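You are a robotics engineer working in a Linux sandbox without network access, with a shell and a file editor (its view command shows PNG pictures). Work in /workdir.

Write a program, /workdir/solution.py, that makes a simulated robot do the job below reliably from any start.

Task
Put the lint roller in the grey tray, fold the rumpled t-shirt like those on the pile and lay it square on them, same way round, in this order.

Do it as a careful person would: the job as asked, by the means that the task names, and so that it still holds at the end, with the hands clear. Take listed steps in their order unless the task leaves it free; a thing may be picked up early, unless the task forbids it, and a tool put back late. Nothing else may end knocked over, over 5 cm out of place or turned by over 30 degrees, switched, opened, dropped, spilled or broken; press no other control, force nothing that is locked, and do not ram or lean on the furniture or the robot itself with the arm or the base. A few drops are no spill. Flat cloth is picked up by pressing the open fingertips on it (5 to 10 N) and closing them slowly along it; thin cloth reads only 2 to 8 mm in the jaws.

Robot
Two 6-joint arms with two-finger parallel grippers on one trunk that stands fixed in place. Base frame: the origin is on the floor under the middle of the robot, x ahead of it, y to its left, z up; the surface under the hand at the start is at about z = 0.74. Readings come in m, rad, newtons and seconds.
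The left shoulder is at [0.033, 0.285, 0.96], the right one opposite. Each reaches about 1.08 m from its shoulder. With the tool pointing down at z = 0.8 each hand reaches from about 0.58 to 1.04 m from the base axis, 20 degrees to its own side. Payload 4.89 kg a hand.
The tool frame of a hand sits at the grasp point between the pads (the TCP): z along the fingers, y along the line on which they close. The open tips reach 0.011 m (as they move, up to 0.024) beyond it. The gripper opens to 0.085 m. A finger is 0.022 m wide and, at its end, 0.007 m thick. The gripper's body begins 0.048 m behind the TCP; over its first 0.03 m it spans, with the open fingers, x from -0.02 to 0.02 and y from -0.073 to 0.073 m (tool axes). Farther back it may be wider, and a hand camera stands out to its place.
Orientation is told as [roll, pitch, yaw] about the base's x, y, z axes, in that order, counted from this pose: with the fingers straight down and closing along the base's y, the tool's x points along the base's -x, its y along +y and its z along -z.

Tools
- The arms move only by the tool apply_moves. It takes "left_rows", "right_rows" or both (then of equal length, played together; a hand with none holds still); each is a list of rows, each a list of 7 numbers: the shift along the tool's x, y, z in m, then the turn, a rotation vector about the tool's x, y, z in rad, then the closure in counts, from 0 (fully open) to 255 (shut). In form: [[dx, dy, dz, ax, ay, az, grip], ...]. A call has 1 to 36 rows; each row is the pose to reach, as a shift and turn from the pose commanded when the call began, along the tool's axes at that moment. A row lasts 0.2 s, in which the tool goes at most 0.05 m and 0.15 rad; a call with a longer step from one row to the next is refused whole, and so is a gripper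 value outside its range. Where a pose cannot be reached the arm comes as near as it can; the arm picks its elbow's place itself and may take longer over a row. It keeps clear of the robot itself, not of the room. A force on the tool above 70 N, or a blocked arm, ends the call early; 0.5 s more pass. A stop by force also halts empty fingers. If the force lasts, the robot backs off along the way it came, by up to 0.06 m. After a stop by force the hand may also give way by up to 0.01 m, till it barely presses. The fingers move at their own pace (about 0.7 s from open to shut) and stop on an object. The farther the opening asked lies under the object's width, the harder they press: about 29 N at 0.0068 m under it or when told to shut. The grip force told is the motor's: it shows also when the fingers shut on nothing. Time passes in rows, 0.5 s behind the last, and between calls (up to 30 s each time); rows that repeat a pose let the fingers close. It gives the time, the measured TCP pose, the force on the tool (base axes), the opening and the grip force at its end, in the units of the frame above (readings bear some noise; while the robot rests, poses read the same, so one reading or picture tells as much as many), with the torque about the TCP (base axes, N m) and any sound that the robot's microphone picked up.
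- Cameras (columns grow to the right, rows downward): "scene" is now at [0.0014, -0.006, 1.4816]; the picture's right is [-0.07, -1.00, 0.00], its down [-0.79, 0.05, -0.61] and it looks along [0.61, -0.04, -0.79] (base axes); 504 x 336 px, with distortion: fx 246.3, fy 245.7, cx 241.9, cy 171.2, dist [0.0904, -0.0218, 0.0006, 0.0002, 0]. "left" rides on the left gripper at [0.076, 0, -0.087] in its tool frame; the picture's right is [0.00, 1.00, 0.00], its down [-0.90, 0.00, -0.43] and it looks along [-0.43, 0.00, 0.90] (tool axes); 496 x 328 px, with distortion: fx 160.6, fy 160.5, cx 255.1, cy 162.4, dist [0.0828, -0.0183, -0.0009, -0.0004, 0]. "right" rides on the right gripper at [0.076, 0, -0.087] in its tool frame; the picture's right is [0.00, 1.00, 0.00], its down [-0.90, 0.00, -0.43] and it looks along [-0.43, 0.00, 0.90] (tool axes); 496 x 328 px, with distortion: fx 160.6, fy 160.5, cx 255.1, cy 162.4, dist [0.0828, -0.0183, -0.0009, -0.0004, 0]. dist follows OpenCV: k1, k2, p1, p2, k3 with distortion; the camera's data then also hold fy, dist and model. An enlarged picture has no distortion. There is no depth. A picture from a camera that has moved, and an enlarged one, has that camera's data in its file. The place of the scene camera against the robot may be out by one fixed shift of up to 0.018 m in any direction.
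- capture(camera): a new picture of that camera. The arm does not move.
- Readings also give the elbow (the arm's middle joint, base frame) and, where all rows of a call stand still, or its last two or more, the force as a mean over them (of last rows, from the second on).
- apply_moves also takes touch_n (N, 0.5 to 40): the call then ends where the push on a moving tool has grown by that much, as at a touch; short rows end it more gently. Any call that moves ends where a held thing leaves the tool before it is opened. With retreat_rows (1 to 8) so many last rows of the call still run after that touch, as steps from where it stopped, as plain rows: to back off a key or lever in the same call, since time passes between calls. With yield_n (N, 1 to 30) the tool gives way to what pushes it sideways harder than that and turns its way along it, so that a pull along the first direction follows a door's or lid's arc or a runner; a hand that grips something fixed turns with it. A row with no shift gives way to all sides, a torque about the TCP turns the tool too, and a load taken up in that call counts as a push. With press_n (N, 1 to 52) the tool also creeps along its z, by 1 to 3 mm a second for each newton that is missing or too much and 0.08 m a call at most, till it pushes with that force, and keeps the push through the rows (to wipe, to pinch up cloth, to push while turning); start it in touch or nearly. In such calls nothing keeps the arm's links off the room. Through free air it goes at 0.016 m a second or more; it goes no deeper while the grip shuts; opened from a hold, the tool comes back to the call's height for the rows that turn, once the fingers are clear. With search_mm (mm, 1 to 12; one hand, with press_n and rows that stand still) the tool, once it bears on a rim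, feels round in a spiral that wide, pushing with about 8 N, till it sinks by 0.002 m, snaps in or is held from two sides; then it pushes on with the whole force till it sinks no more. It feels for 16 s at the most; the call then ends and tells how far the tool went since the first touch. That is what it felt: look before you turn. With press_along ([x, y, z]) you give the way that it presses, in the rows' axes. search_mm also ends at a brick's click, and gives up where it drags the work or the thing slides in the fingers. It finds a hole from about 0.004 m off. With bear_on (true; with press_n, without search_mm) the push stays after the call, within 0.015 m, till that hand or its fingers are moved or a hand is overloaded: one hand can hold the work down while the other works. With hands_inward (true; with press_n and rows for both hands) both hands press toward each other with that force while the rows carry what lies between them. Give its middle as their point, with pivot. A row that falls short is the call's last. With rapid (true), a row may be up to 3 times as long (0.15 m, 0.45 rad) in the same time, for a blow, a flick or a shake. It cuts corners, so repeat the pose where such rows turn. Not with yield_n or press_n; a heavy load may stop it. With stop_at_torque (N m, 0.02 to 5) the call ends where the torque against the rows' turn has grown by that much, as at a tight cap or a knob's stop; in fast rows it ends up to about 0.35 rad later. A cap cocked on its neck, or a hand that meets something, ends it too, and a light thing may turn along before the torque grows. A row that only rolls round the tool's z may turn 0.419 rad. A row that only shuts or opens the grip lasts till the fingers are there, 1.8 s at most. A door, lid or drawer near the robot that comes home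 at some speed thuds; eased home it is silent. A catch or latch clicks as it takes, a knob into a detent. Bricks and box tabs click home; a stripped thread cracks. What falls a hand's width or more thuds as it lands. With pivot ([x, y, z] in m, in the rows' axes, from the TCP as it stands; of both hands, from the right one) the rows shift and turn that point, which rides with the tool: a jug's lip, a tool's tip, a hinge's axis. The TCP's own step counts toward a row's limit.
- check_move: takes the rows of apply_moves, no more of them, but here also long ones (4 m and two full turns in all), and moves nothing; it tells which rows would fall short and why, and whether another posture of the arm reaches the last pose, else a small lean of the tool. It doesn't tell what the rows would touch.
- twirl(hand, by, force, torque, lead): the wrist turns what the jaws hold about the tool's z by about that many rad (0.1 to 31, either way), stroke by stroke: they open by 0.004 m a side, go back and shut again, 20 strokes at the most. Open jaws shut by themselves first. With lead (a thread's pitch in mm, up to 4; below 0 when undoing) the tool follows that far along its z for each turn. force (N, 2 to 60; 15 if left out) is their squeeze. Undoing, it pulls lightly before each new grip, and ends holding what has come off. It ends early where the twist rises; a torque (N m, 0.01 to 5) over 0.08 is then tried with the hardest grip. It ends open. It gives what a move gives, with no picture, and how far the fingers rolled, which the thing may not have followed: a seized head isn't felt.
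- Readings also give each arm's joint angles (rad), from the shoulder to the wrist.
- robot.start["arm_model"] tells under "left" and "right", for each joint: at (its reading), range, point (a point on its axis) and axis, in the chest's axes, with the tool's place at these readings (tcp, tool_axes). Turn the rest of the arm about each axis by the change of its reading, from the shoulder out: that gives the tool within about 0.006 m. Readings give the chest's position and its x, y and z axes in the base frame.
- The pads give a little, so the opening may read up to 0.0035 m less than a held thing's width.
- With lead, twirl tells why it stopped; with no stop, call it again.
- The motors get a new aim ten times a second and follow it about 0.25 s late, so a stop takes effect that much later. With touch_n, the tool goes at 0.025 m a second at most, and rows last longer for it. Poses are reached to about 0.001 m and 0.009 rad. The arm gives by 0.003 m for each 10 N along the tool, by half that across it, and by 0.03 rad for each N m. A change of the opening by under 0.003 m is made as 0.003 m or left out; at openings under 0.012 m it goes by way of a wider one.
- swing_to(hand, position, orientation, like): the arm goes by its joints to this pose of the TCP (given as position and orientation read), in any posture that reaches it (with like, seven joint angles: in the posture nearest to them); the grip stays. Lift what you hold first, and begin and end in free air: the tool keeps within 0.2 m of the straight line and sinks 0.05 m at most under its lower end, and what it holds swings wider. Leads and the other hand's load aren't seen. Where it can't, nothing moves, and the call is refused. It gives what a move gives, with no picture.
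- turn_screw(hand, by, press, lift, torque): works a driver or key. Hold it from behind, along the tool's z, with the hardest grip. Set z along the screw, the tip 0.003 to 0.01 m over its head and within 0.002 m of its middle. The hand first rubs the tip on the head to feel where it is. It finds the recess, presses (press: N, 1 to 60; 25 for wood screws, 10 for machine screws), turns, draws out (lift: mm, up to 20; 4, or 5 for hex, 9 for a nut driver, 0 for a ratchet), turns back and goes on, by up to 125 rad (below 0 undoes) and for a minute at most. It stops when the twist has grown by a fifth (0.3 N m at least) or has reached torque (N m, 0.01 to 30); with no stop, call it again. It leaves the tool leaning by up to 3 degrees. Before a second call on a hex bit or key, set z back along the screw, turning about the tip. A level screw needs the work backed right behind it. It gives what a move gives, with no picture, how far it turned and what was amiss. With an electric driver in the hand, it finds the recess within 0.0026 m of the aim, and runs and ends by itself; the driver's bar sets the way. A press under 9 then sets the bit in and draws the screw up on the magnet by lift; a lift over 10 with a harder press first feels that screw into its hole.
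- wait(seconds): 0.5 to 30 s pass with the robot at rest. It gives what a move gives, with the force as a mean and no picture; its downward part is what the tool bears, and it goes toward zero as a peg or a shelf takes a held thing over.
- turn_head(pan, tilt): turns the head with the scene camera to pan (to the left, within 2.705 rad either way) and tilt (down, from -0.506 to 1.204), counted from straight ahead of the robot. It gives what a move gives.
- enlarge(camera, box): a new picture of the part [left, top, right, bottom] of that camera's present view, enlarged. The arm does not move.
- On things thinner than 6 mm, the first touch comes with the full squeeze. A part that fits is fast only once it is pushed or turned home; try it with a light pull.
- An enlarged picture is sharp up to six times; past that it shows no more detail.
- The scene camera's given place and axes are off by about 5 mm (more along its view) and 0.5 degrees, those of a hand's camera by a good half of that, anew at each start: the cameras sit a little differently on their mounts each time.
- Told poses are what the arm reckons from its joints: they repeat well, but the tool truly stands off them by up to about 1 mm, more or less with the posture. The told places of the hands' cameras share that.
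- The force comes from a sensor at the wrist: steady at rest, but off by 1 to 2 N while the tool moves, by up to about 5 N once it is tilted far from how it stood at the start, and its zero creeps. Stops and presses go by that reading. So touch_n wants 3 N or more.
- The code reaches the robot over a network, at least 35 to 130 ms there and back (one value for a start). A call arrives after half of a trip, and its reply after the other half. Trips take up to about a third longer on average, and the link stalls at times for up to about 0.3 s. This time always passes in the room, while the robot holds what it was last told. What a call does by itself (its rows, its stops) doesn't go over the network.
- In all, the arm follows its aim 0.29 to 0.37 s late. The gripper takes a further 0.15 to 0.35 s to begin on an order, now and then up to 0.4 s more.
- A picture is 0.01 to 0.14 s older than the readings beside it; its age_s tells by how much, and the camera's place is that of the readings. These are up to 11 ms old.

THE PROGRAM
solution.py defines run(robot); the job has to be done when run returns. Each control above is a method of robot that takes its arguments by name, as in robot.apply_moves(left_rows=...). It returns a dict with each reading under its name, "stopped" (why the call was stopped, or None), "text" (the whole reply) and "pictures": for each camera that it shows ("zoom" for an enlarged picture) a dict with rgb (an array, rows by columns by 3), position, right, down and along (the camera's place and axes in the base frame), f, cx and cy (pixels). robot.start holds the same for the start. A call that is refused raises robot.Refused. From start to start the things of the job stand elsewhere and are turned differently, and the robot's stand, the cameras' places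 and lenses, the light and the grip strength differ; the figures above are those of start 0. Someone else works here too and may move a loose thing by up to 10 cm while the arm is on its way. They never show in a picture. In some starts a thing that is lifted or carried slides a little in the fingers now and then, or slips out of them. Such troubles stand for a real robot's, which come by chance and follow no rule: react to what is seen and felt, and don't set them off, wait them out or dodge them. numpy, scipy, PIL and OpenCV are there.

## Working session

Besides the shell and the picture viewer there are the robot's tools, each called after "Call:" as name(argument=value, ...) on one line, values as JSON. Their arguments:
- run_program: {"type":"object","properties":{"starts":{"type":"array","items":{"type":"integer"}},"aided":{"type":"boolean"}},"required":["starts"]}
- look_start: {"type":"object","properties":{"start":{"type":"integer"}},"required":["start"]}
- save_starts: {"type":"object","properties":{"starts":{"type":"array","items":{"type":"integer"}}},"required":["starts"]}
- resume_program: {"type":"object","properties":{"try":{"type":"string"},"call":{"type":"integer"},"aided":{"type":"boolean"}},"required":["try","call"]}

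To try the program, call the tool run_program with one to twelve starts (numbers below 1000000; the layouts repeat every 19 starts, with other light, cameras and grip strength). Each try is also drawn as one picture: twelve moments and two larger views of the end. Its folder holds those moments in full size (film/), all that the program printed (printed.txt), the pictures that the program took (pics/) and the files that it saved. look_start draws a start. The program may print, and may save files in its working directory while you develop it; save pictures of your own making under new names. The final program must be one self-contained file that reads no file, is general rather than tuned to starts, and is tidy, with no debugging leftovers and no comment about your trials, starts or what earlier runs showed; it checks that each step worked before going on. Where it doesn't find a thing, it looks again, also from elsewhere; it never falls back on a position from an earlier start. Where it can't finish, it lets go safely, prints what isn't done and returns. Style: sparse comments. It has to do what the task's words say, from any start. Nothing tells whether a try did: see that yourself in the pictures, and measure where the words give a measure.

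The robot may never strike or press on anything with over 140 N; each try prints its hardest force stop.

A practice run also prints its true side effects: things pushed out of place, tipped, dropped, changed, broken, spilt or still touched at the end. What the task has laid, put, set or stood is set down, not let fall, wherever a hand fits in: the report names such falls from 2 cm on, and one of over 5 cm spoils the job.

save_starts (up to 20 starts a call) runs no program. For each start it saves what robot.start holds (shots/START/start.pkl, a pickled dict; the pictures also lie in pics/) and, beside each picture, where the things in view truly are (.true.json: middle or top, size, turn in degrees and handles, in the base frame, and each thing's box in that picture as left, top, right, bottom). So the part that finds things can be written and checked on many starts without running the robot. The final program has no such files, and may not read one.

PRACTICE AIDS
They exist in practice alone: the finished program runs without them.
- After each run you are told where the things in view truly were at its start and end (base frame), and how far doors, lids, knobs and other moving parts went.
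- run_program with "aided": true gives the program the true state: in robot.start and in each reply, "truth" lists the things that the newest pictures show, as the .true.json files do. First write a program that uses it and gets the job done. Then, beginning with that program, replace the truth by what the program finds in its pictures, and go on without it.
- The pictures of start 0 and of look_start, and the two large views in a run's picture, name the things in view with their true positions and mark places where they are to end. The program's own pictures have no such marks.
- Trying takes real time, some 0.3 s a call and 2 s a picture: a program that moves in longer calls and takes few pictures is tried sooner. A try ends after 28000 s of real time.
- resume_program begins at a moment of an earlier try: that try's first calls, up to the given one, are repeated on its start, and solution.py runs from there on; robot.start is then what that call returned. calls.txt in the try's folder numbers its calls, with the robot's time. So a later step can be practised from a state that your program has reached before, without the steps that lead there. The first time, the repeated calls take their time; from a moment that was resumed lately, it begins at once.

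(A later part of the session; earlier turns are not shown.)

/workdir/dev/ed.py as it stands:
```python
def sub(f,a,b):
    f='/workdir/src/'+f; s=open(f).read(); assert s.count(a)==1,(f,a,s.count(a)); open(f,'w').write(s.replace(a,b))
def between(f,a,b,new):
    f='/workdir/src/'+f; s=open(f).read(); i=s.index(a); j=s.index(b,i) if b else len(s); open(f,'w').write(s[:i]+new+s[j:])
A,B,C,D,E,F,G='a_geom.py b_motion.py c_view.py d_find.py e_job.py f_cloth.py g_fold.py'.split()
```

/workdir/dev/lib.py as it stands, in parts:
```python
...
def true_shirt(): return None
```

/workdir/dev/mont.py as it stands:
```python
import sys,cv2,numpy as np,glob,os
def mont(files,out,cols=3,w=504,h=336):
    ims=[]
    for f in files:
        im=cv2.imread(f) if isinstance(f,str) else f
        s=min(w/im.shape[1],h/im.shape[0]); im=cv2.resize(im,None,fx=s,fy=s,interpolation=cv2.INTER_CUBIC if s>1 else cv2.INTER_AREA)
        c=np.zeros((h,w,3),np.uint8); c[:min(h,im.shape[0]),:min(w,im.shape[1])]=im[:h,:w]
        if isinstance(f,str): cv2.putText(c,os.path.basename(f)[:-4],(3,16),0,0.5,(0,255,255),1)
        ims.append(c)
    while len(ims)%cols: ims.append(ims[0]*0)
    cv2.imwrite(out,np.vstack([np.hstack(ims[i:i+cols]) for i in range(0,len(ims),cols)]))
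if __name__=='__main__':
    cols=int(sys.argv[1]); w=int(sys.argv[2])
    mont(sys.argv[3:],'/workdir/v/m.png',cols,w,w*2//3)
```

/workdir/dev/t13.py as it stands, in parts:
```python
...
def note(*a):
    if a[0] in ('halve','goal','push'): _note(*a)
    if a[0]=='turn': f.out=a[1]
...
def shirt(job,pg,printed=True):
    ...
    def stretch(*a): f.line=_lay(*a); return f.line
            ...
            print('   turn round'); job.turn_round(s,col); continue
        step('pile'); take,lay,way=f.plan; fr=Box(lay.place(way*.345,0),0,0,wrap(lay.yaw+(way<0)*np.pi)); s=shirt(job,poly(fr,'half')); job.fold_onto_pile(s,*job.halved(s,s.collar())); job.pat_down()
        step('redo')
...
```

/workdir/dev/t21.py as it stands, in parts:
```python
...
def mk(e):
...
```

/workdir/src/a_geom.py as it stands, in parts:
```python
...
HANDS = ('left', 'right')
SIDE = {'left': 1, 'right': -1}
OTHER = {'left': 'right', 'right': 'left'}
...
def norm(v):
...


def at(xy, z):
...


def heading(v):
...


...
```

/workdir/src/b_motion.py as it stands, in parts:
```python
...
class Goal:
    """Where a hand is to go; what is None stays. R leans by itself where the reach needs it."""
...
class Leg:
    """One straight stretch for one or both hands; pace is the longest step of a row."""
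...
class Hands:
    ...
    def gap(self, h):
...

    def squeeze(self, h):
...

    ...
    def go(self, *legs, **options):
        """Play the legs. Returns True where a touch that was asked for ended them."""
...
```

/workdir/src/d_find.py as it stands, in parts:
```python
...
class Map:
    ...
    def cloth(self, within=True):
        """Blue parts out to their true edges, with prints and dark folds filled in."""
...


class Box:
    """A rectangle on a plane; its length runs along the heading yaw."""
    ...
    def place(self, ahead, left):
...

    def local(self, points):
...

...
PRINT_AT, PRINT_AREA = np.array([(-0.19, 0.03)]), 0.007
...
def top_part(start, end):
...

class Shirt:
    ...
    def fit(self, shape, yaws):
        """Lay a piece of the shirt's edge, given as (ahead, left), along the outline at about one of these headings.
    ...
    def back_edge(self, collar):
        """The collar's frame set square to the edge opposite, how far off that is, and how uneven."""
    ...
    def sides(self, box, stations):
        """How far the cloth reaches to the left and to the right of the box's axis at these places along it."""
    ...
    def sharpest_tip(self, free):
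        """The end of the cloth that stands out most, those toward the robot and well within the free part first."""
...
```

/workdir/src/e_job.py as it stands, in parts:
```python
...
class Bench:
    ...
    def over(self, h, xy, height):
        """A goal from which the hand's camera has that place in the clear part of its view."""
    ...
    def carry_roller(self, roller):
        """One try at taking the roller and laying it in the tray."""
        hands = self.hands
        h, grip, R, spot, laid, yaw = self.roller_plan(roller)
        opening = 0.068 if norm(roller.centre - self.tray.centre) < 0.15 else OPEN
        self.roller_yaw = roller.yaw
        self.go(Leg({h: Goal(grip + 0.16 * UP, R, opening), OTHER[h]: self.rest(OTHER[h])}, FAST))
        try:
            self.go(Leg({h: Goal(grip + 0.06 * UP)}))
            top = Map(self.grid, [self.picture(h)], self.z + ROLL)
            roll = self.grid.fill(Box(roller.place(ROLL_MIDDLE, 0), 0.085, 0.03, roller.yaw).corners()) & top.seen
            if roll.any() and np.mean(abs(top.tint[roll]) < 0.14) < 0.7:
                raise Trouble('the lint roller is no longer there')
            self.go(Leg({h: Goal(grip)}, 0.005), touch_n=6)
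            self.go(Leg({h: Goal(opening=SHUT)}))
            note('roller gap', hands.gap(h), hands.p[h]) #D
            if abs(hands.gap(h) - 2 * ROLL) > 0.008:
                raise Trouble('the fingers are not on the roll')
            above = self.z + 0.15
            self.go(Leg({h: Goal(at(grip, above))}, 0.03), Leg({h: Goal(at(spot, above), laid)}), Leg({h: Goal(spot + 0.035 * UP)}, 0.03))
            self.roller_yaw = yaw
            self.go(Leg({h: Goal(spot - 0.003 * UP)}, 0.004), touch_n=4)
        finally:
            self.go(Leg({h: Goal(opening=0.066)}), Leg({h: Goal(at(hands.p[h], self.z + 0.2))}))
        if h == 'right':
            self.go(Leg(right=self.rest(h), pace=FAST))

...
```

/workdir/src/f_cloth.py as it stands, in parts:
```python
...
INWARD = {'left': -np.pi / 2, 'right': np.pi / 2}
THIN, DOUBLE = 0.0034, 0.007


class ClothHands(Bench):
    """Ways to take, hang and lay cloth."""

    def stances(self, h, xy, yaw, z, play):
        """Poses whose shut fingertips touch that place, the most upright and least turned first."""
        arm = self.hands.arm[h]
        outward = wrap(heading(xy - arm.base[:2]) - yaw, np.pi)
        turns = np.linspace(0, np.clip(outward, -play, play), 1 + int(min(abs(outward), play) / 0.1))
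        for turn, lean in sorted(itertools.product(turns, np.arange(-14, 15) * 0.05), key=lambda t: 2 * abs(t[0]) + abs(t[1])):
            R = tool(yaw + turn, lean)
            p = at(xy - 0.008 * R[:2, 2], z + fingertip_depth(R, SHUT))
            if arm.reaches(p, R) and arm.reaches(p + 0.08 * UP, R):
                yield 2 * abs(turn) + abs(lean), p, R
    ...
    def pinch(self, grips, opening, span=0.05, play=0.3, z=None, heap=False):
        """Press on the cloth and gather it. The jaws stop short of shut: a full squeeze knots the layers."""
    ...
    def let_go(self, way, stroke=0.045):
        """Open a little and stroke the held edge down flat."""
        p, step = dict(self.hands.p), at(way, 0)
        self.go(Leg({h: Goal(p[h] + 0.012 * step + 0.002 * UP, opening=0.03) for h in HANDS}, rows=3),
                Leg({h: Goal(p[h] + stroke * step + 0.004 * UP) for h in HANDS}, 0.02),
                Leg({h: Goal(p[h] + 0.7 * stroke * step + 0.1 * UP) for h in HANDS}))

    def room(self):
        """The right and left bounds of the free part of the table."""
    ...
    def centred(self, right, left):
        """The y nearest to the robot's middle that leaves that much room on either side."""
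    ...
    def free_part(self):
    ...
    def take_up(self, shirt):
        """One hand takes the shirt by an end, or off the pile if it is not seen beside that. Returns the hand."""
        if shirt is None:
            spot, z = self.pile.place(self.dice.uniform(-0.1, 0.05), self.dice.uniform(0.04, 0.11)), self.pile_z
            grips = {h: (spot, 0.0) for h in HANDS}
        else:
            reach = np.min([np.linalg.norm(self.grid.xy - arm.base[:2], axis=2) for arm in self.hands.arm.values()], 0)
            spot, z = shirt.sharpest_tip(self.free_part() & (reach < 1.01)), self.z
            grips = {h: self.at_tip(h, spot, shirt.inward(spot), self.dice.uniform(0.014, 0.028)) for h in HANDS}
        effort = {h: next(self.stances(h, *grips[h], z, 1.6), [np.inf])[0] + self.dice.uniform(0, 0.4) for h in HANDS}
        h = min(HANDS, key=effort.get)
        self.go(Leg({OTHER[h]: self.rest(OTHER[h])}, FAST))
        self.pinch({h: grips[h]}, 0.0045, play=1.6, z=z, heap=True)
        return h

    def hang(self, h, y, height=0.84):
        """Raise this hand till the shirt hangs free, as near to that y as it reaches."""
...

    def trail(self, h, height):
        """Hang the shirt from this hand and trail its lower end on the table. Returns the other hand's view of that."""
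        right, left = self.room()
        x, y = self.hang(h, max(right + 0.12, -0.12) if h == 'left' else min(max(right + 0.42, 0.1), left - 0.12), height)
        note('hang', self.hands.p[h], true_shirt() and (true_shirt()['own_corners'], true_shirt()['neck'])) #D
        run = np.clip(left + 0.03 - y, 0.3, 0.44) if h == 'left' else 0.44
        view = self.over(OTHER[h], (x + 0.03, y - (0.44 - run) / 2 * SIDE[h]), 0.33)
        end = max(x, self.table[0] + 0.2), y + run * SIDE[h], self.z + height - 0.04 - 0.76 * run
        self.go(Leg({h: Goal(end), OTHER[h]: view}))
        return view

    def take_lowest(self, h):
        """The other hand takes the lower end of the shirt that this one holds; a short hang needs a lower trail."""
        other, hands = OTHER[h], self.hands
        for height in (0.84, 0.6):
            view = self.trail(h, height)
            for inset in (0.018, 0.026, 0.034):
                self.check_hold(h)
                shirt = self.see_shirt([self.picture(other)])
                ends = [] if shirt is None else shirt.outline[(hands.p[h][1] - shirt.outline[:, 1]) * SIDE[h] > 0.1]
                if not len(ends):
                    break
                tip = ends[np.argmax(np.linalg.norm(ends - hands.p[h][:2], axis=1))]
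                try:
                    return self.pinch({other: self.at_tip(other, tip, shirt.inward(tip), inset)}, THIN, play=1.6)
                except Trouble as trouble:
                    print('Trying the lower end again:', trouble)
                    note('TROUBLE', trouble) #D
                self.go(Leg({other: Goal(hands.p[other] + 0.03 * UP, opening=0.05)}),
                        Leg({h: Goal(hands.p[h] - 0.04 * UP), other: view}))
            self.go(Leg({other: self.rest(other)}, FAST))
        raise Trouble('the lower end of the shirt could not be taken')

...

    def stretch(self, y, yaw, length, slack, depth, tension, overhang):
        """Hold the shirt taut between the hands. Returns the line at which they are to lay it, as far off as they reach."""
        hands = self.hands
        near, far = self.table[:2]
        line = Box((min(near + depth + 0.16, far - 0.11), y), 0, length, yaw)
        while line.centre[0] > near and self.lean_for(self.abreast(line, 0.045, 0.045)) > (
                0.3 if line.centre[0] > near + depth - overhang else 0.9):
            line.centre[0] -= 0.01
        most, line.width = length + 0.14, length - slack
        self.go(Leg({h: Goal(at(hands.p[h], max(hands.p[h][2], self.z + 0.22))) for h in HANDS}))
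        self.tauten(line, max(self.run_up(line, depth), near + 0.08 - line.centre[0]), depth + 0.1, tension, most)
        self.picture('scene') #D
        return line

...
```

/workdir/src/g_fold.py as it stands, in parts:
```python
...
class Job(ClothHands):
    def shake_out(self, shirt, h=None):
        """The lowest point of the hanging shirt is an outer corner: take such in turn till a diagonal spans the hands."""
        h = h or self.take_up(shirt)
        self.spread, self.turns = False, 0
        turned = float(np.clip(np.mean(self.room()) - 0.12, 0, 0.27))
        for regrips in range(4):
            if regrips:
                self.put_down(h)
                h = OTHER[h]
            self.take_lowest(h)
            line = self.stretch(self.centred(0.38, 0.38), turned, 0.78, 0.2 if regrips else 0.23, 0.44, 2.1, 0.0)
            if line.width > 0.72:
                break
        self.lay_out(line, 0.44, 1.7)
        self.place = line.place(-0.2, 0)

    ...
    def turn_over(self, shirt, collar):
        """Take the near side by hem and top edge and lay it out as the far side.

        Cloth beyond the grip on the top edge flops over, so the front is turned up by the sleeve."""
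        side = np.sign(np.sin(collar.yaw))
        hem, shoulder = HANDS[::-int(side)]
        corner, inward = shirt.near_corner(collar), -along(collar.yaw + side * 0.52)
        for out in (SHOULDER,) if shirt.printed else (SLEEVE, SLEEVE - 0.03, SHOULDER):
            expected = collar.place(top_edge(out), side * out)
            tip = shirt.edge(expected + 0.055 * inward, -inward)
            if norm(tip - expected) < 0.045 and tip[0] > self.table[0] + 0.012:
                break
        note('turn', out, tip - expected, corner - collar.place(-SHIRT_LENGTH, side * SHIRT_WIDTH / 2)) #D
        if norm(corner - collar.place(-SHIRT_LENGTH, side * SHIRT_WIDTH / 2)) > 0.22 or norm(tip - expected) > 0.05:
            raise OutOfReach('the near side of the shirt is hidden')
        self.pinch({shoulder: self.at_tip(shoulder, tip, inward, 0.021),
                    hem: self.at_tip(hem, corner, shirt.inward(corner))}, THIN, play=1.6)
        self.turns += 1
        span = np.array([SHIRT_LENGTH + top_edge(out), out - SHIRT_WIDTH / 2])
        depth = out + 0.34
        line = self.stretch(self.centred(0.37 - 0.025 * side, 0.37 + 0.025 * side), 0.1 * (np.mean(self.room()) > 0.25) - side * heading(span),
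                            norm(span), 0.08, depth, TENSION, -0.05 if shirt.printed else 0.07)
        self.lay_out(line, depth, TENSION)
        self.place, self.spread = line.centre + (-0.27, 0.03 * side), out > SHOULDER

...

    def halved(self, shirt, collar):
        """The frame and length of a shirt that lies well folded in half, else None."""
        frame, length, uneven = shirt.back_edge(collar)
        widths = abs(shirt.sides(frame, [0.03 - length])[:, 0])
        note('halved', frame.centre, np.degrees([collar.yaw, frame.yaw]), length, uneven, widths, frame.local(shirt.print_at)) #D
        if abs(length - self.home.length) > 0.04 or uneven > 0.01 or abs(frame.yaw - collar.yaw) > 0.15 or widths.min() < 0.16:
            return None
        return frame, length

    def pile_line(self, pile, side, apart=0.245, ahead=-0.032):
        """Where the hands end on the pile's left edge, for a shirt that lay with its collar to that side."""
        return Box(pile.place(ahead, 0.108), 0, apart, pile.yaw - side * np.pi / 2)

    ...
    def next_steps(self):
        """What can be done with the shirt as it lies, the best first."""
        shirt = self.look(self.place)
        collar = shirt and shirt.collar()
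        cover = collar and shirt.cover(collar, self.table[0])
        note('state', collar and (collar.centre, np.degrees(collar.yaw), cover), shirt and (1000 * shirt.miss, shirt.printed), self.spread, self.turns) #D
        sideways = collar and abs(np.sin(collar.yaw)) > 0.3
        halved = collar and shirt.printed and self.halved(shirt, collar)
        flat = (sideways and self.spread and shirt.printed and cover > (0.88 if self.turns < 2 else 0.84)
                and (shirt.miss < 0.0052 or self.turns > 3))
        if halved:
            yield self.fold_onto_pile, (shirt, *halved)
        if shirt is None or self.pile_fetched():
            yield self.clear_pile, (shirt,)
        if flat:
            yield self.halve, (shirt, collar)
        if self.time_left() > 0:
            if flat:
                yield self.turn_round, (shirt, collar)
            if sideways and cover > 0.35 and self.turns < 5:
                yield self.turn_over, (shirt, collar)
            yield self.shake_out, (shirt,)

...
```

```bash
cd /workdir && python3 - <<'E'
exec(open('/workdir/dev/ed.py').read())
sub(F,"line = Box((min(near + depth + 0.16, far - 0.11), y), 0, length, yaw)",
      "line = Box((min(near + depth + 0.16, far - WALL - length / 2 * abs(np.sin(yaw))), y), 0, length, yaw)")
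sub(F,"THIN, DOUBLE = 0.0034, 0.007","THIN, DOUBLE = 0.0034, 0.007\nWALL = 0.135")
between(F,"    def trail(self, h, height):","    def take_lowest(self, h):",'''    def trail(self, h, height):
        """Hang the shirt, drag its lowest tip straight and lay the lower end down. Returns the other hand's view of that."""
        right, left = self.room()
        x, y = self.hang(h, max(right + 0.12, -0.12) if h == 'left' else min(max(right + 0.42, 0.1), left - 0.12), height)
        note('hang', self.hands.p[h], true_shirt() and (true_shirt()['own_corners'], true_shirt()['neck'])) #D
        run = np.clip(left + 0.03 - y, 0.32, 0.45) if h == 'left' else 0.45
        view = self.over(OTHER[h], (x + 0.03, y - (0.39 - run) / 2 * SIDE[h]), 0.33)
        inward = max(self.table[0] + 0.2 - x, 0)
        touch, drag, lay = (Goal((x + part * inward, y + part * run * SIDE[h], self.z + height - drop))
                            for part, drop in ((0.03, 0.135), (0.58, 0.16), (1, 0.05 + 0.72 * run)))
        self.go(Leg({h: touch}), Leg({h: drag}, 0.04), Leg({h: lay, OTHER[h]: view}))
        return view

''')
sub(F,"""            spot, z = shirt.sharpest_tip(self.free_part() & (reach < 1.01)), self.z
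""","""            fresh = np.all([np.linalg.norm(self.grid.xy - xy, axis=2) > 0.14 for xy in self.released], 0)
            spot, z = shirt.sharpest_tip(self.free_part() & (reach < 1.01) & fresh), self.z
""")
sub(F,'''"""One hand takes the shirt by an end, or off the pile if it is not seen beside that. Returns the hand."""''',
      '''"""One hand takes the shirt by an end that was not just held, or off the pile if it is not seen. Returns the hand."""''')
sub(F,"self.pinch({h: grips[h]}, 0.0045, play=1.6, z=z, heap=True)\n","self.pinch({h: grips[h]}, 0.0038, play=1.6, z=z, heap=True)\n        self.released = ()\n")
sub(F,"""        p, step = dict(self.hands.p), at(way, 0)
""","""        p, step = dict(self.hands.p), at(way, 0)
        self.released = [p[h][:2] for h in HANDS]
""")
sub(F,'''    """Ways to take, hang and lay cloth."""
''','''    """Ways to take, hang and lay cloth."""

    released = ()
''')
sub(G,"for regrips in range(4):","for regrips in range(5):")
sub(G,"if line.width > 0.72:","if line.width > 0.762:")
sub(G,"norm(span), 0.08, depth,","norm(span), max(0.08, norm(span) - norm(tip - corner) + 0.04), depth,")
between(G,"    def halved(self, shirt, collar):","    def pile_line(",'''    def halved(self, shirt):
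        """The frame and length of a shirt that lies well folded in half, else None. Its middle lies between collar and print."""
        collar, miss = shirt.fit(top_part(-0.11, 0.11), np.add.outer((-np.pi / 2, np.pi / 2), np.arange(-0.4, 0.41, 0.08)).ravel())
        frame, length, uneven = shirt.back_edge(collar)
        widths = abs(shirt.sides(frame, [0.03 - length])[:, 0])
        note('halved', frame.centre, np.degrees([collar.yaw, frame.yaw]), length, uneven, widths, frame.local(shirt.print_at), 1000 * miss) #D
        if (miss > 0.009 or abs(length - self.home.length) > 0.04 or uneven > 0.01 or abs(frame.yaw - collar.yaw) > 0.22
                or widths.min() < 0.16):
            return None
        shear = np.clip((frame.local(shirt.print_at) - PRINT_AT[0])[1], -0.04, 0.04)
        return Box(frame.place(0, shear / 2), 0, 0, frame.yaw), length

''')
sub(G,"halved = collar and shirt.printed and self.halved(shirt, collar)","halved = shirt and shirt.printed and self.halved(shirt)")
sub(G,"""        flat = (sideways and self.spread and shirt.printed and cover > (0.88 if self.turns < 2 else 0.84)
                and (shirt.miss < 0.0052 or self.turns > 3))
""","""        creased = 60 * max(shirt.miss - 0.0048, 0) if collar and self.turns < 4 else 0
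        flat = sideways and self.spread and shirt.printed and cover - creased > (0.88 if self.turns < 2 else 0.84)
""")
E
sed -i 's/job.halved(s,s.collar())/job.halved(s)/' dev/t13.py
cat > dev/t38.py <<'E'
exec(open('/workdir/dev/t26.py').read().split("if __name__=='__main__':")[0])
job=Job.__new__(Job); job.home=Box((0,0),.351,.273,0)
_n=note
for e in D:
    S=mk(e)
    if not S.printed: continue
    out=[]; note=lambda *a: out.extend(np.round(x,3) for x in a[1:])
    r=job.halved(S)
    if r or e['last'].startswith('halve'): print(e['name'],e['last'],bool(r),*out)
E
python3 dev/t38.py; SET=dev/set3.pkl python3 dev/t38.py
```

```text
1009/199 halve True [0.732 0.376] [80.478 90.694] 0.352 0.002 [0.264 0.193] [-0.159  0.086] 1.504
1010/293 halve True [ 0.637 -0.024] [-91.658 -90.852] 0.356 0.001 [0.237 0.253] [-0.211  0.023] 4.625
1014/137 halve True [0.649 0.389] [90.593 87.693] 0.349 0.001 [0.238 0.249] [-0.204  0.032] 1.853
1015/128 halve True [ 0.604 -0.073] [-86.747 -89.855] 0.356 0.001 [0.23  0.254] [-0.208  0.027] 5.746
1017/319 halve True [ 0.617 -0.008] [-88.359 -91.46 ] 0.347 0.001 [0.213 0.274] [-0.196 -0.006] 4.036
1018/166 halve True [ 0.694 -0.071] [-89.006 -90.435] 0.351 0.001 [0.245 0.254] [-0.202  0.035] 3.088
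1018/282 halve True [ 0.685 -0.082] [-93.429 -91.598] 0.365 0.001 [0.234 0.253] [-0.209  0.017] 3.462
1019/262 halve True [ 0.656 -0.039] [-86.843 -89.033] 0.344 0.001 [0.223 0.258] [-0.202  0.016] 2.704
574/305 halve True [ 0.61  -0.015] [-85.139 -90.912] 0.354 0.002 [0.214 0.273] [-0.189 -0.003] 1.345
578/158 halve True [ 0.586 -0.063] [-91.426 -90.167] 0.353 0.002 [0.255 0.226] [-0.182  0.053] 1.063
582/233 halve True [ 0.636 -0.063] [-90.675 -90.058] 0.351 0.0 [0.242 0.251] [-0.194  0.028] 2.057
582/344 halve True [ 0.637 -0.058] [-90.789 -91.494] 0.353 0.001 [0.224 0.251] [-0.206  0.021] 1.601
586/130 halve True [ 0.595 -0.02 ] [-89.546 -90.352] 0.358 0.001 [0.241 0.24 ] [-0.197  0.037] 1.166
588/162 halve False [0.883 0.293] [58.077 90.589] 0.362 0.002 [0. 0.] [-0.173  0.125] 3.7
588/385 halve False [0.854 0.366] [ 89.383 129.557] 0.309 0.027 [0. 0.] [-0.071  0.114] 6.398
```

```bash
cd /workdir && python3 - <<'E'
exec(open('/workdir/dev/ed.py').read())
between(G,"        note('halved', frame.centre","    def pile_line(",'''        shear = (frame.local(shirt.print_at) - PRINT_AT[0])[1]
        note('halved', frame.centre, np.degrees([collar.yaw, frame.yaw]), length, uneven, widths, frame.local(shirt.print_at), 1000 * miss) #D
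        square = abs(frame.yaw - collar.yaw) < 0.2 and abs(shear) < 0.045 and uneven < 0.01 and widths.min() > 0.16
        if miss > 0.009 or abs(length - self.home.length) > 0.04 or not square:
            return None
        return Box(frame.place(0, shear / 2), 0, 0, frame.yaw), length

''')
import sys; sys.path.insert(0,'dev')
from mont import mont
import cv2,glob
ims=[]
for s in (1010,1014,1015,1017,1018,1019):
    d=f'runs/023_start{s}'; fs=sorted(glob.glob(d+'/d*_pile.png'))
    a=cv2.imread(d+'/film.png'); h=a.shape[0]
    im=cv2.imread(fs[-1]); cv2.putText(im,str(s),(3,18),0,.6,(0,255,255),1); ims.append(im)
for s in (1010,1014,1015,1017,1018,1019):
    a=cv2.imread(f'runs/023_start{s}/film.png'); ims.append(a[600:,660:1260])
mont(ims,'v/m.png',6,330,330)
E
ls runs/023_start1014/film runs/023_start1014/pics | tail -30 | tr '\n' ' '
```

```text
166_right.json 166_right.png 167_zoom.json 167_zoom.png 174_right.json 174_right.png 175_zoom.json 175_zoom.png 185_scene.json 185_scene.png 197_right.json 197_right.png 198_zoom.json 198_zoom.png 200_right.json 200_right.png 201_zoom.json 201_zoom.png 203_right.json 203_right.png 204_zoom.json 204_zoom.png 211_right.json 211_right.png 212_zoom.json 212_zoom.png 215_left.json 215_left.png 223_left.json 223_left.png 
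```

View /workdir/v/m.png

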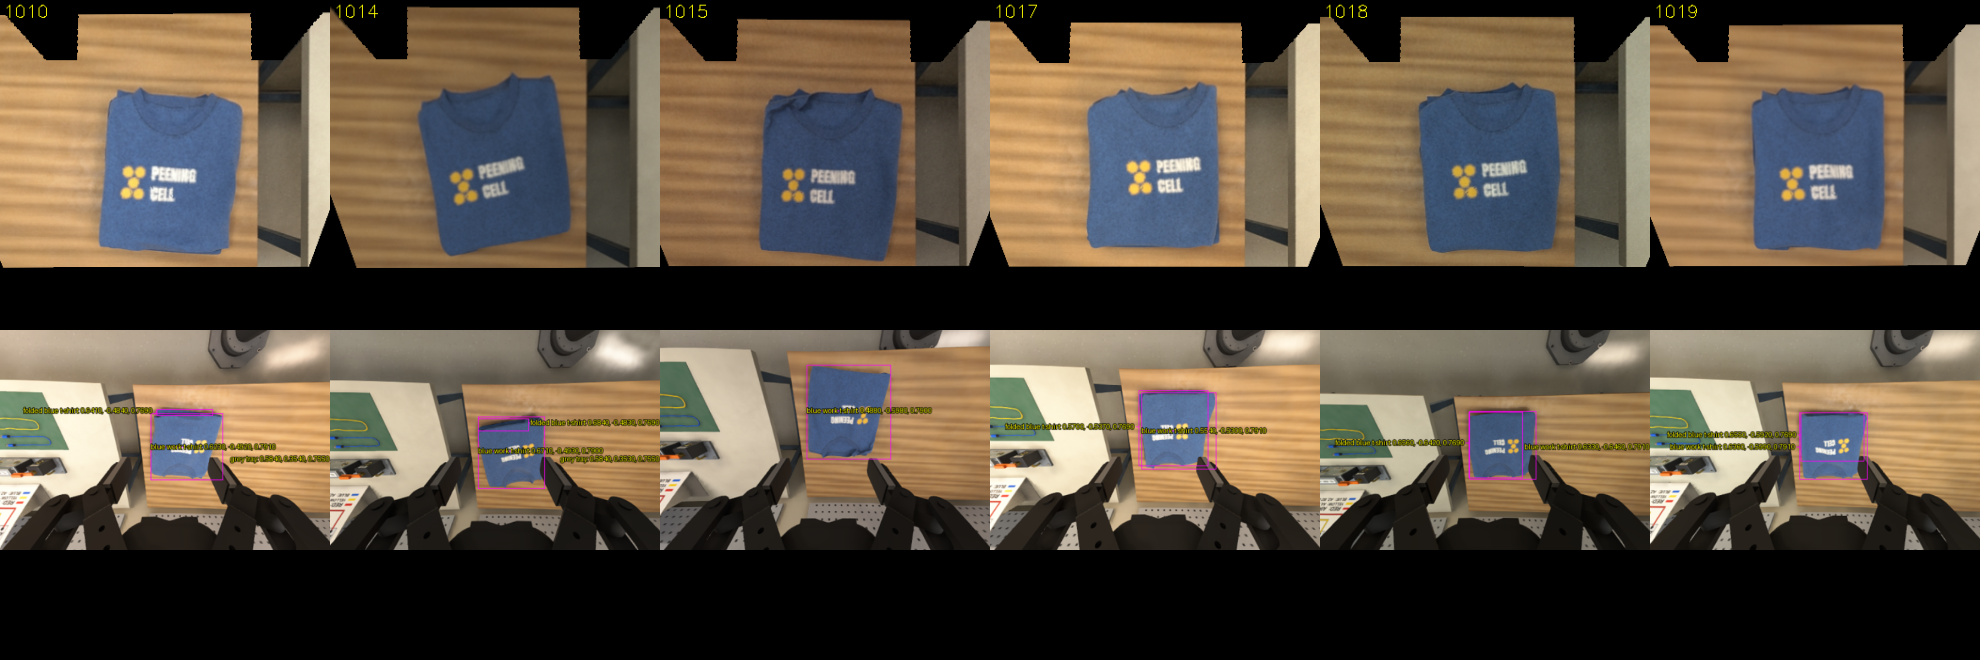

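```bash
cd /workdir && python3 - <<'E'
exec(open('/workdir/dev/ed.py').read())
sub(F,"def stretch(self, y, yaw,","def stretch(self, offset, yaw,")
sub(F,"""        near, far = self.table[:2]
        line = Box(""","""        near, far = self.table[:2]
        sweep = 0.25 * np.sin(yaw)
        y = self.centred(0.375 - offset + max(sweep, 0), 0.375 + offset + max(-sweep, 0))
        line = Box(""")
sub(G,"self.stretch(self.centred(0.38, 0.38), turned,","self.stretch(0.0, turned,")
sub(G,"""self.stretch(self.centred(0.37 - 0.025 * side, 0.37 + 0.025 * side), 0.1 * (np.mean(self.room()) > 0.25) - side * heading(span),
                            norm(span), max(""","""self.stretch(0.025 * side, 0.1 * (np.mean(self.room()) > 0.25) - side * heading(span), norm(span),
                            max(""")
sub(G,"cover > 0.35 and","cover > 0.28 and")
sub(F,"""        hands = self.hands
        for _ in range(2):
            loose =""","""        hands = self.hands
        if any(hands.squeeze(h) < 1.5 and hands.gap(h) > hands.opening[h] + 0.002 for h in which):
            self.go(Leg({h: Goal() for h in which}))
        for _ in range(2):
            loose =""")
E
cat dev/p.py; echo 'PATIENCE = 540' > dev/p.py; cat dev/build.py; time TWO=1 python3 dev/t13.py 2>&1 | grep -v '^# push' | cut -c1-200
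```

```text
import os, re
NUMBER = int(re.search(r'start(\d+)', os.getcwd()).group(1)) if 'start' in os.getcwd() else 0
START = NUMBER % 19
PATIENCE = 600
import sys,glob
src=''.join(open(f).read() for f in sorted(glob.glob('/workdir/src/*.py')))
if len(sys.argv)>1 and sys.argv[1]=='final':
    src=''.join(l for l in src.splitlines(True) if not l.rstrip().endswith('#D'))
else:
    for f in sys.argv[1:]: src+='\n'+open(f).read()
    src+='\n'+open('/workdir/dev/harness.py').read()
compile(src,'solution.py','exec')
open('/workdir/solution.py','w').write(src)
===== 7 -1
   first: line [0.97 0.05] sleeve [0.55 0.19] near 0.37
   open: out 0.28 collar [ 0.69 -0.28] room [-0.32  0.46] cover 1.0
# halve [array([0.49392505, 0.05904356]), array([0.89392477, 0.05951086])] -89.933 [0.65 0.38] -90.0 1.0
Traceback (most recent call last):
  File "/workdir/dev/t13.py", line 82, in <module>
    step('pile'); take,lay,way=f.plan; fr=Box(lay.place(way*.345,0),0,0,wrap(lay.yaw+(way<0)*np.pi)); s=shirt(job,poly(fr,'half')); job.fold_onto_pile(s,*job.halved(s)); job.pat_down()
                                                                                                                                    ~~~~~~~~~~~~~~~~~~^^^^^^^^^^^^^^^^^^
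TypeError: Value after * must be an iterable, not NoneType
clock 227 137 [('room', 0), ('shake', 158), ('turn', 26), ('turn2', 24), ('halve', 19)] cpu 3.0
===== 7 1
   first: line [0.97 0.05] sleeve [ 0.55 -0.08] near 0.37
   open: out 0.28 collar [0.71 0.4 ] room [-0.32  0.46] cover 1.0
# halve [array([0.51380721, 0.06627387]), array([0.9138027 , 0.06437367])] -90.272 [0.65  0.076] -90.0 -1.0
Traceback (most recent call last):
  File "/workdir/dev/t13.py", line 82, in <module>
    step('pile'); take,lay,way=f.plan; fr=Box(lay.place(way*.345,0),0,0,wrap(lay.yaw+(way<0)*np.pi)); s=shirt(job,poly(fr,'half')); job.fold_onto_pile(s,*job.halved(s)); job.pat_down()
                                                                                                                                    ~~~~~~~~~~~~~~~~~~^^^^^^^^^^^^^^^^^^
TypeError: Value after * must be an iterable, not NoneType
clock 228 137 [('room', 0), ('shake', 158), ('turn', 26), ('turn2', 24), ('halve', 20)] cpu 3.2
===== 0 -1
   first: line [ 0.92 -0.06] sleeve [0.5  0.08] near 0.32
   open: out 0.28 collar [ 0.67 -0.4 ] room [-0.43  0.31] cover 1.0
# halve [array([ 0.474     , -0.06270597]), array([ 0.874     , -0.06270597])] -90.0 [0.6   0.255] -90.0 1.0
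Traceback (most recent call last):
  File "/workdir/dev/t13.py", line 82, in <module>
    step('pile'); take,lay,way=f.plan; fr=Box(lay.place(way*.345,0),0,0,wrap(lay.yaw+(way<0)*np.pi)); s=shirt(job,poly(fr,'half')); job.fold_onto_pile(s,*job.halved(s)); job.pat_down()
                                                                                                                                    ~~~~~~~~~~~~~~~~~~^^^^^^^^^^^^^^^^^^
TypeError: Value after * must be an iterable, not NoneType
clock 227 137 [('room', 0), ('shake', 159), ('turn', 25), ('turn2', 24), ('halve', 19)] cpu 2.8
===== 0 1
   first: line [ 0.92 -0.06] sleeve [ 0.5 -0.2] near 0.32
   open: out 0.28 collar [0.67 0.28] room [-0.43  0.31] cover 1.0
# halve [array([ 0.47384347, -0.05905271]), array([ 0.87384314, -0.05853804])] 90.074 [0.6   0.255] -90.0 1.0
Traceback (most recent call last):
  File "/workdir/dev/t13.py", line 82, in <module>
    step('pile'); take,lay,way=f.plan; fr=Box(lay.place(way*.345,0),0,0,wrap(lay.yaw+(way<0)*np.pi)); s=shirt(job,poly(fr,'half')); job.fold_onto_pile(s,*job.halved(s)); job.pat_down()
                                                                                                                                    ~~~~~~~~~~~~~~~~~~^^^^^^^^^^^^^^^^^^
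TypeError: Value after * must be an iterable, not NoneType
clock 233 138 [('room', 0), ('shake', 159), ('turn', 25), ('turn2', 24), ('halve', 25)] cpu 2.7
===== 1 -1
   first: line [ 1.01 -0.11] sleeve [0.59 0.02] near 0.57
   open: out 0.2 collar [ 0.82 -0.46] room [-0.55  0.26] cover 1.0
   turn round
===== 1 1
   first: line [ 1.01 -0.11] sleeve [ 0.59 -0.25] near 0.57
   open: out 0.25 collar [0.8  0.23] room [-0.55  0.26] cover 1.0
# halve [array([ 0.60548239, -0.11199376]), array([ 1.00548204, -0.11146418])] 90.076 [0.75  0.215] -90.0 1.0
Traceback (most recent call last):
  File "/workdir/dev/t13.py", line 82, in <module>
    step('pile'); take,lay,way=f.plan; fr=Box(lay.place(way*.345,0),0,0,wrap(lay.yaw+(way<0)*np.pi)); s=shirt(job,poly(fr,'half')); job.fold_onto_pile(s,*job.halved(s)); job.pat_down()
                                                                                                                                    ~~~~~~~~~~~~~~~~~~^^^^^^^^^^^^^^^^^^
TypeError: Value after * must be an iterable, not NoneType
clock 240 138 [('room', 0), ('shake', 164), ('turn', 26), ('turn2', 25), ('halve', 25)] cpu 4.9
===== 2 -1
   first: line [0.86 0.38] sleeve [0.42 0.4 ] near 0.42
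   open: out 0.28 collar [ 0.69 -0.02] room [-0.06  0.81] cover 1.0
# halve [array([0.45272104, 0.29749274]), array([0.85074916, 0.33716159])] -84.308 [0.7   0.325] -90.0 1.0
Traceback (most recent call last):
  File "/workdir/dev/t13.py", line 82, in <module>
    step('pile'); take,lay,way=f.plan; fr=Box(lay.place(way*.345,0),0,0,wrap(lay.yaw+(way<0)*np.pi)); s=shirt(job,poly(fr,'half')); job.fold_onto_pile(s,*job.halved(s)); job.pat_down()
                                                                                                                                    ~~~~~~~~~~~~~~~~~~^^^^^^^^^^^^^^^^^^
TypeError: Value after * must be an iterable, not NoneType
clock 240 142 [('room', 8), ('shake', 163), ('turn', 25), ('turn2', 24), ('halve', 20)] cpu 3.7
===== 2 1
   first: line [0.86 0.38] sleeve [0.49 0.14] near 0.42
   open: out 0.25 collar [0.68 0.65] room [-0.06  0.81] cover 1.0
# halve [array([0.51035543, 0.29782112]), array([0.90835038, 0.33782131])] -84.261 [0.7   0.056] -90.0 -1.0
Traceback (most recent call last):
  File "/workdir/dev/t13.py", line 82, in <module>
    step('pile'); take,lay,way=f.plan; fr=Box(lay.place(way*.345,0),0,0,wrap(lay.yaw+(way<0)*np.pi)); s=shirt(job,poly(fr,'half')); job.fold_onto_pile(s,*job.halved(s)); job.pat_down()
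                                                                                                                                    ~~~~~~~~~~~~~~~~~~^^^^^^^^^^^^^^^^^^
TypeError: Value after * must be an iterable, not NoneType
clock 239 142 [('room', 8), ('shake', 163), ('turn', 25), ('turn2', 24), ('halve', 20)] cpu 3.7
===== 3 -1
   first: line [0.97 0.05] sleeve [0.55 0.18] near 0.37
   open: out 0.28 collar [ 0.69 -0.29] room [-0.33  0.46] cover 1.0
# halve [array([0.49408889, 0.05036224]), array([0.89408879, 0.05064211])] -89.96 [0.65  0.305] -90.0 1.0
Traceback (most recent call last):
  File "/workdir/dev/t13.py", line 82, in <module>
    step('pile'); take,lay,way=f.plan; fr=Box(lay.place(way*.345,0),0,0,wrap(lay.yaw+(way<0)*np.pi)); s=shirt(job,poly(fr,'half')); job.fold_onto_pile(s,*job.halved(s)); job.pat_down()
                                                                                                                                    ~~~~~~~~~~~~~~~~~~^^^^^^^^^^^^^^^^^^
TypeError: Value after * must be an iterable, not NoneType
clock 227 137 [('room', 0), ('shake', 158), ('turn', 26), ('turn2', 24), ('halve', 19)] cpu 3.1
===== 3 1
   first: line [0.97 0.05] sleeve [ 0.55 -0.09] near 0.37
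   open: out 0.28 collar [0.71 0.39] room [-0.33  0.46] cover 1.0
# halve [array([0.51382106, 0.05719517]), array([0.91381881, 0.05585538])] 89.808 [0.65  0.305] -90.0 1.0
Traceback (most recent call last):
  File "/workdir/dev/t13.py", line 82, in <module>
    step('pile'); take,lay,way=f.plan; fr=Box(lay.place(way*.345,0),0,0,wrap(lay.yaw+(way<0)*np.pi)); s=shirt(job,poly(fr,'half')); job.fold_onto_pile(s,*job.halved(s)); job.pat_down()
                                                                                                                                    ~~~~~~~~~~~~~~~~~~^^^^^^^^^^^^^^^^^^
TypeError: Value after * must be an iterable, not NoneType
clock 233 138 [('room', 0), ('shake', 158), ('turn', 26), ('turn2', 24), ('halve', 25)] cpu 3.1
===== 5 -1
   first: line [ 0.98 -0.06] sleeve [0.56 0.07] near 0.42
   open: out 0.28 collar [ 0.72 -0.41] room [-0.5   0.31] cover 1.0
# halve [array([ 0.52468271, -0.07495634]), array([ 0.92468209, -0.07424808])] -89.899 [0.7   0.256] -90.0 1.0
Traceback (most recent call last):
  File "/workdir/dev/t13.py", line 82, in <module>
    step('pile'); take,lay,way=f.plan; fr=Box(lay.place(way*.345,0),0,0,wrap(lay.yaw+(way<0)*np.pi)); s=shirt(job,poly(fr,'half')); job.fold_onto_pile(s,*job.halved(s)); job.pat_down()
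                                                                                                                                    ~~~~~~~~~~~~~~~~~~^^^^^^^^^^^^^^^^^^
TypeError: Value after * must be an iterable, not NoneType
clock 229 137 [('room', 0), ('shake', 160), ('turn', 25), ('turn2', 24), ('halve', 19)] cpu 3.4
===== 5 1
   first: line [ 0.98 -0.06] sleeve [ 0.56 -0.2 ] near 0.42
   open: out 0.28 collar [0.72 0.27] room [-0.5   0.31] cover 1.0
# halve [array([ 0.52418629, -0.06803886]), array([ 0.92418613, -0.06767987])] 90.051 [0.7   0.256] -90.0 1.0
Traceback (most recent call last):
  File "/workdir/dev/t13.py", line 82, in <module>
    step('pile'); take,lay,way=f.plan; fr=Box(lay.place(way*.345,0),0,0,wrap(lay.yaw+(way<0)*np.pi)); s=shirt(job,poly(fr,'half')); job.fold_onto_pile(s,*job.halved(s)); job.pat_down()
                                                                                                                                    ~~~~~~~~~~~~~~~~~~^^^^^^^^^^^^^^^^^^
TypeError: Value after * must be an iterable, not NoneType
clock 234 138 [('room', 0), ('shake', 160), ('turn', 25), ('turn2', 24), ('halve', 25)] cpu 3.2
===== 6 -1
   first: line [0.82 0.  ] sleeve [0.4  0.14] near 0.22
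   open: out 0.28 collar [ 0.57 -0.36] room [-0.41  0.41] cover 1.0
# halve [array([ 0.374     , -0.02422803]), array([ 0.774     , -0.02422802])] -90.0 [0.6   0.247] -90.0 1.0
Traceback (most recent call last):
  File "/workdir/dev/t13.py", line 82, in <module>
    step('pile'); take,lay,way=f.plan; fr=Box(lay.place(way*.345,0),0,0,wrap(lay.yaw+(way<0)*np.pi)); s=shirt(job,poly(fr,'half')); job.fold_onto_pile(s,*job.halved(s)); job.pat_down()
                                                                                                                                    ~~~~~~~~~~~~~~~~~~^^^^^^^^^^^^^^^^^^
TypeError: Value after * must be an iterable, not NoneType
clock 229 137 [('room', 0), ('shake', 161), ('turn', 25), ('turn2', 24), ('halve', 19)] cpu 2.9
===== 6 1
   first: line [0.82 0.  ] sleeve [ 0.4  -0.14] near 0.22
   open: out 0.28 collar [0.57 0.37] room [-0.41  0.41] cover 1.0
# halve [array([0.37384347, 0.02894729]), array([0.77384314, 0.02946196])] 90.074 [0.55  0.026] 90.0 1.0
Traceback (most recent call last):
  File "/workdir/dev/t13.py", line 82, in <module>
    step('pile'); take,lay,way=f.plan; fr=Box(lay.place(way*.345,0),0,0,wrap(lay.yaw+(way<0)*np.pi)); s=shirt(job,poly(fr,'half')); job.fold_onto_pile(s,*job.halved(s)); job.pat_down()
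                                                                                                                                    ~~~~~~~~~~~~~~~~~~^^^^^^^^^^^^^^^^^^
TypeError: Value after * must be an iterable, not NoneType
clock 230 137 [('room', 0), ('shake', 161), ('turn', 25), ('turn2', 24), ('halve', 20)] cpu 3.0
===== 9 -1
   first: line [0.8  0.43] sleeve [0.36 0.45] near 0.37
   open: out 0.28 collar [0.65 0.03] room [-0.01  0.86] cover 1.0
# halve [array([0.41400952, 0.34701669]), array([0.81199315, 0.38712945])] -84.245 [0.65  0.375] -90.0 1.0
Traceback (most recent call last):
  File "/workdir/dev/t13.py", line 82, in <module>
    step('pile'); take,lay,way=f.plan; fr=Box(lay.place(way*.345,0),0,0,wrap(lay.yaw+(way<0)*np.pi)); s=shirt(job,poly(fr,'half')); job.fold_onto_pile(s,*job.halved(s)); job.pat_down()
                                                                                                                                    ~~~~~~~~~~~~~~~~~~^^^^^^^^^^^^^^^^^^
TypeError: Value after * must be an iterable, not NoneType
clock 239 142 [('room', 8), ('shake', 163), ('turn', 24), ('turn2', 24), ('halve', 20)] cpu 3.5
===== 9 1
   first: line [0.8  0.43] sleeve [0.44 0.19] near 0.37
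   open: out 0.28 collar [0.64 0.7 ] room [-0.01  0.86] cover 1.0
# halve [array([0.47105041, 0.34153063]), array([0.86914141, 0.38056334])] -84.4 [0.65  0.046] -90.0 -1.0
Traceback (most recent call last):
  File "/workdir/dev/t13.py", line 82, in <module>
    step('pile'); take,lay,way=f.plan; fr=Box(lay.place(way*.345,0),0,0,wrap(lay.yaw+(way<0)*np.pi)); s=shirt(job,poly(fr,'half')); job.fold_onto_pile(s,*job.halved(s)); job.pat_down()
                                                                                                                                    ~~~~~~~~~~~~~~~~~~^^^^^^^^^^^^^^^^^^
TypeError: Value after * must be an iterable, not NoneType
clock 239 142 [('room', 8), ('shake', 163), ('turn', 25), ('turn2', 24), ('halve', 19)] cpu 3.2
===== 14 -1
   first: line [ 0.98 -0.01] sleeve [0.56 0.12] near 0.47
   open: out 0.28 collar [ 0.77 -0.37] room [-0.46  0.36] cover 1.0
# halve [array([ 0.57468271, -0.03695634]), array([ 0.97468209, -0.03624808])] -89.899 [0.75  0.306] -90.0 1.0
Traceback (most recent call last):
  File "/workdir/dev/t13.py", line 82, in <module>
    step('pile'); take,lay,way=f.plan; fr=Box(lay.place(way*.345,0),0,0,wrap(lay.yaw+(way<0)*np.pi)); s=shirt(job,poly(fr,'half')); job.fold_onto_pile(s,*job.halved(s)); job.pat_down()
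                                                                                                                                    ~~~~~~~~~~~~~~~~~~^^^^^^^^^^^^^^^^^^
TypeError: Value after * must be an iterable, not NoneType
clock 230 137 [('room', 0), ('shake', 161), ('turn', 26), ('turn2', 25), ('halve', 19)] cpu 3.4
===== 14 1
   first: line [ 0.98 -0.01] sleeve [ 0.56 -0.15] near 0.47
   open: out 0.28 collar [0.77 0.32] room [-0.46  0.36] cover 1.0
# halve [array([ 0.57434069, -0.01791037]), array([ 0.97434053, -0.01754788])] 90.052 [0.75  0.306] -90.0 1.0
Traceback (most recent call last):
  File "/workdir/dev/t13.py", line 82, in <module>
    step('pile'); take,lay,way=f.plan; fr=Box(lay.place(way*.345,0),0,0,wrap(lay.yaw+(way<0)*np.pi)); s=shirt(job,poly(fr,'half')); job.fold_onto_pile(s,*job.halved(s)); job.pat_down()
                                                                                                                                    ~~~~~~~~~~~~~~~~~~^^^^^^^^^^^^^^^^^^
TypeError: Value after * must be an iterable, not NoneType
clock 236 138 [('room', 0), ('shake', 161), ('turn', 25), ('turn2', 25), ('halve', 25)] cpu 3.6
===== 15 -1
   first: line [0.95 0.15] sleeve [0.53 0.27] near 0.47
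   open: out 0.28 collar [ 0.76 -0.19] room [-0.23  0.56] cover 1.0
# halve [array([0.56408889, 0.14436224]), array([0.96408879, 0.14464211])] -89.96 [0.75  0.305] -90.0 1.0
Traceback (most recent call last):
  File "/workdir/dev/t13.py", line 82, in <module>
    step('pile'); take,lay,way=f.plan; fr=Box(lay.place(way*.345,0),0,0,wrap(lay.yaw+(way<0)*np.pi)); s=shirt(job,poly(fr,'half')); job.fold_onto_pile(s,*job.halved(s)); job.pat_down()
                                                                                                                                    ~~~~~~~~~~~~~~~~~~^^^^^^^^^^^^^^^^^^
TypeError: Value after * must be an iterable, not NoneType
clock 232 137 [('room', 0), ('shake', 162), ('turn', 26), ('turn2', 25), ('halve', 19)] cpu 3.5
===== 15 1
   first: line [0.95 0.15] sleeve [ 0.54 -0.  ] near 0.47
   open: out 0.28 collar [0.77 0.49] room [-0.23  0.56] cover 1.0
# halve [array([0.57434069, 0.15208963]), array([0.97434053, 0.15245212])] -89.948 [0.75  0.176] -90.0 -1.0
Traceback (most recent call last):
  File "/workdir/dev/t13.py", line 82, in <module>
    step('pile'); take,lay,way=f.plan; fr=Box(lay.place(way*.345,0),0,0,wrap(lay.yaw+(way<0)*np.pi)); s=shirt(job,poly(fr,'half')); job.fold_onto_pile(s,*job.halved(s)); job.pat_down()
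                                                                                                                                    ~~~~~~~~~~~~~~~~~~^^^^^^^^^^^^^^^^^^
TypeError: Value after * must be an iterable, not NoneType
clock 233 137 [('room', 0), ('shake', 162), ('turn', 26), ('turn2', 25), ('halve', 21)] cpu 3.8
real	1m11.418s
user	1m9.361s
sys	0m1.066s
```

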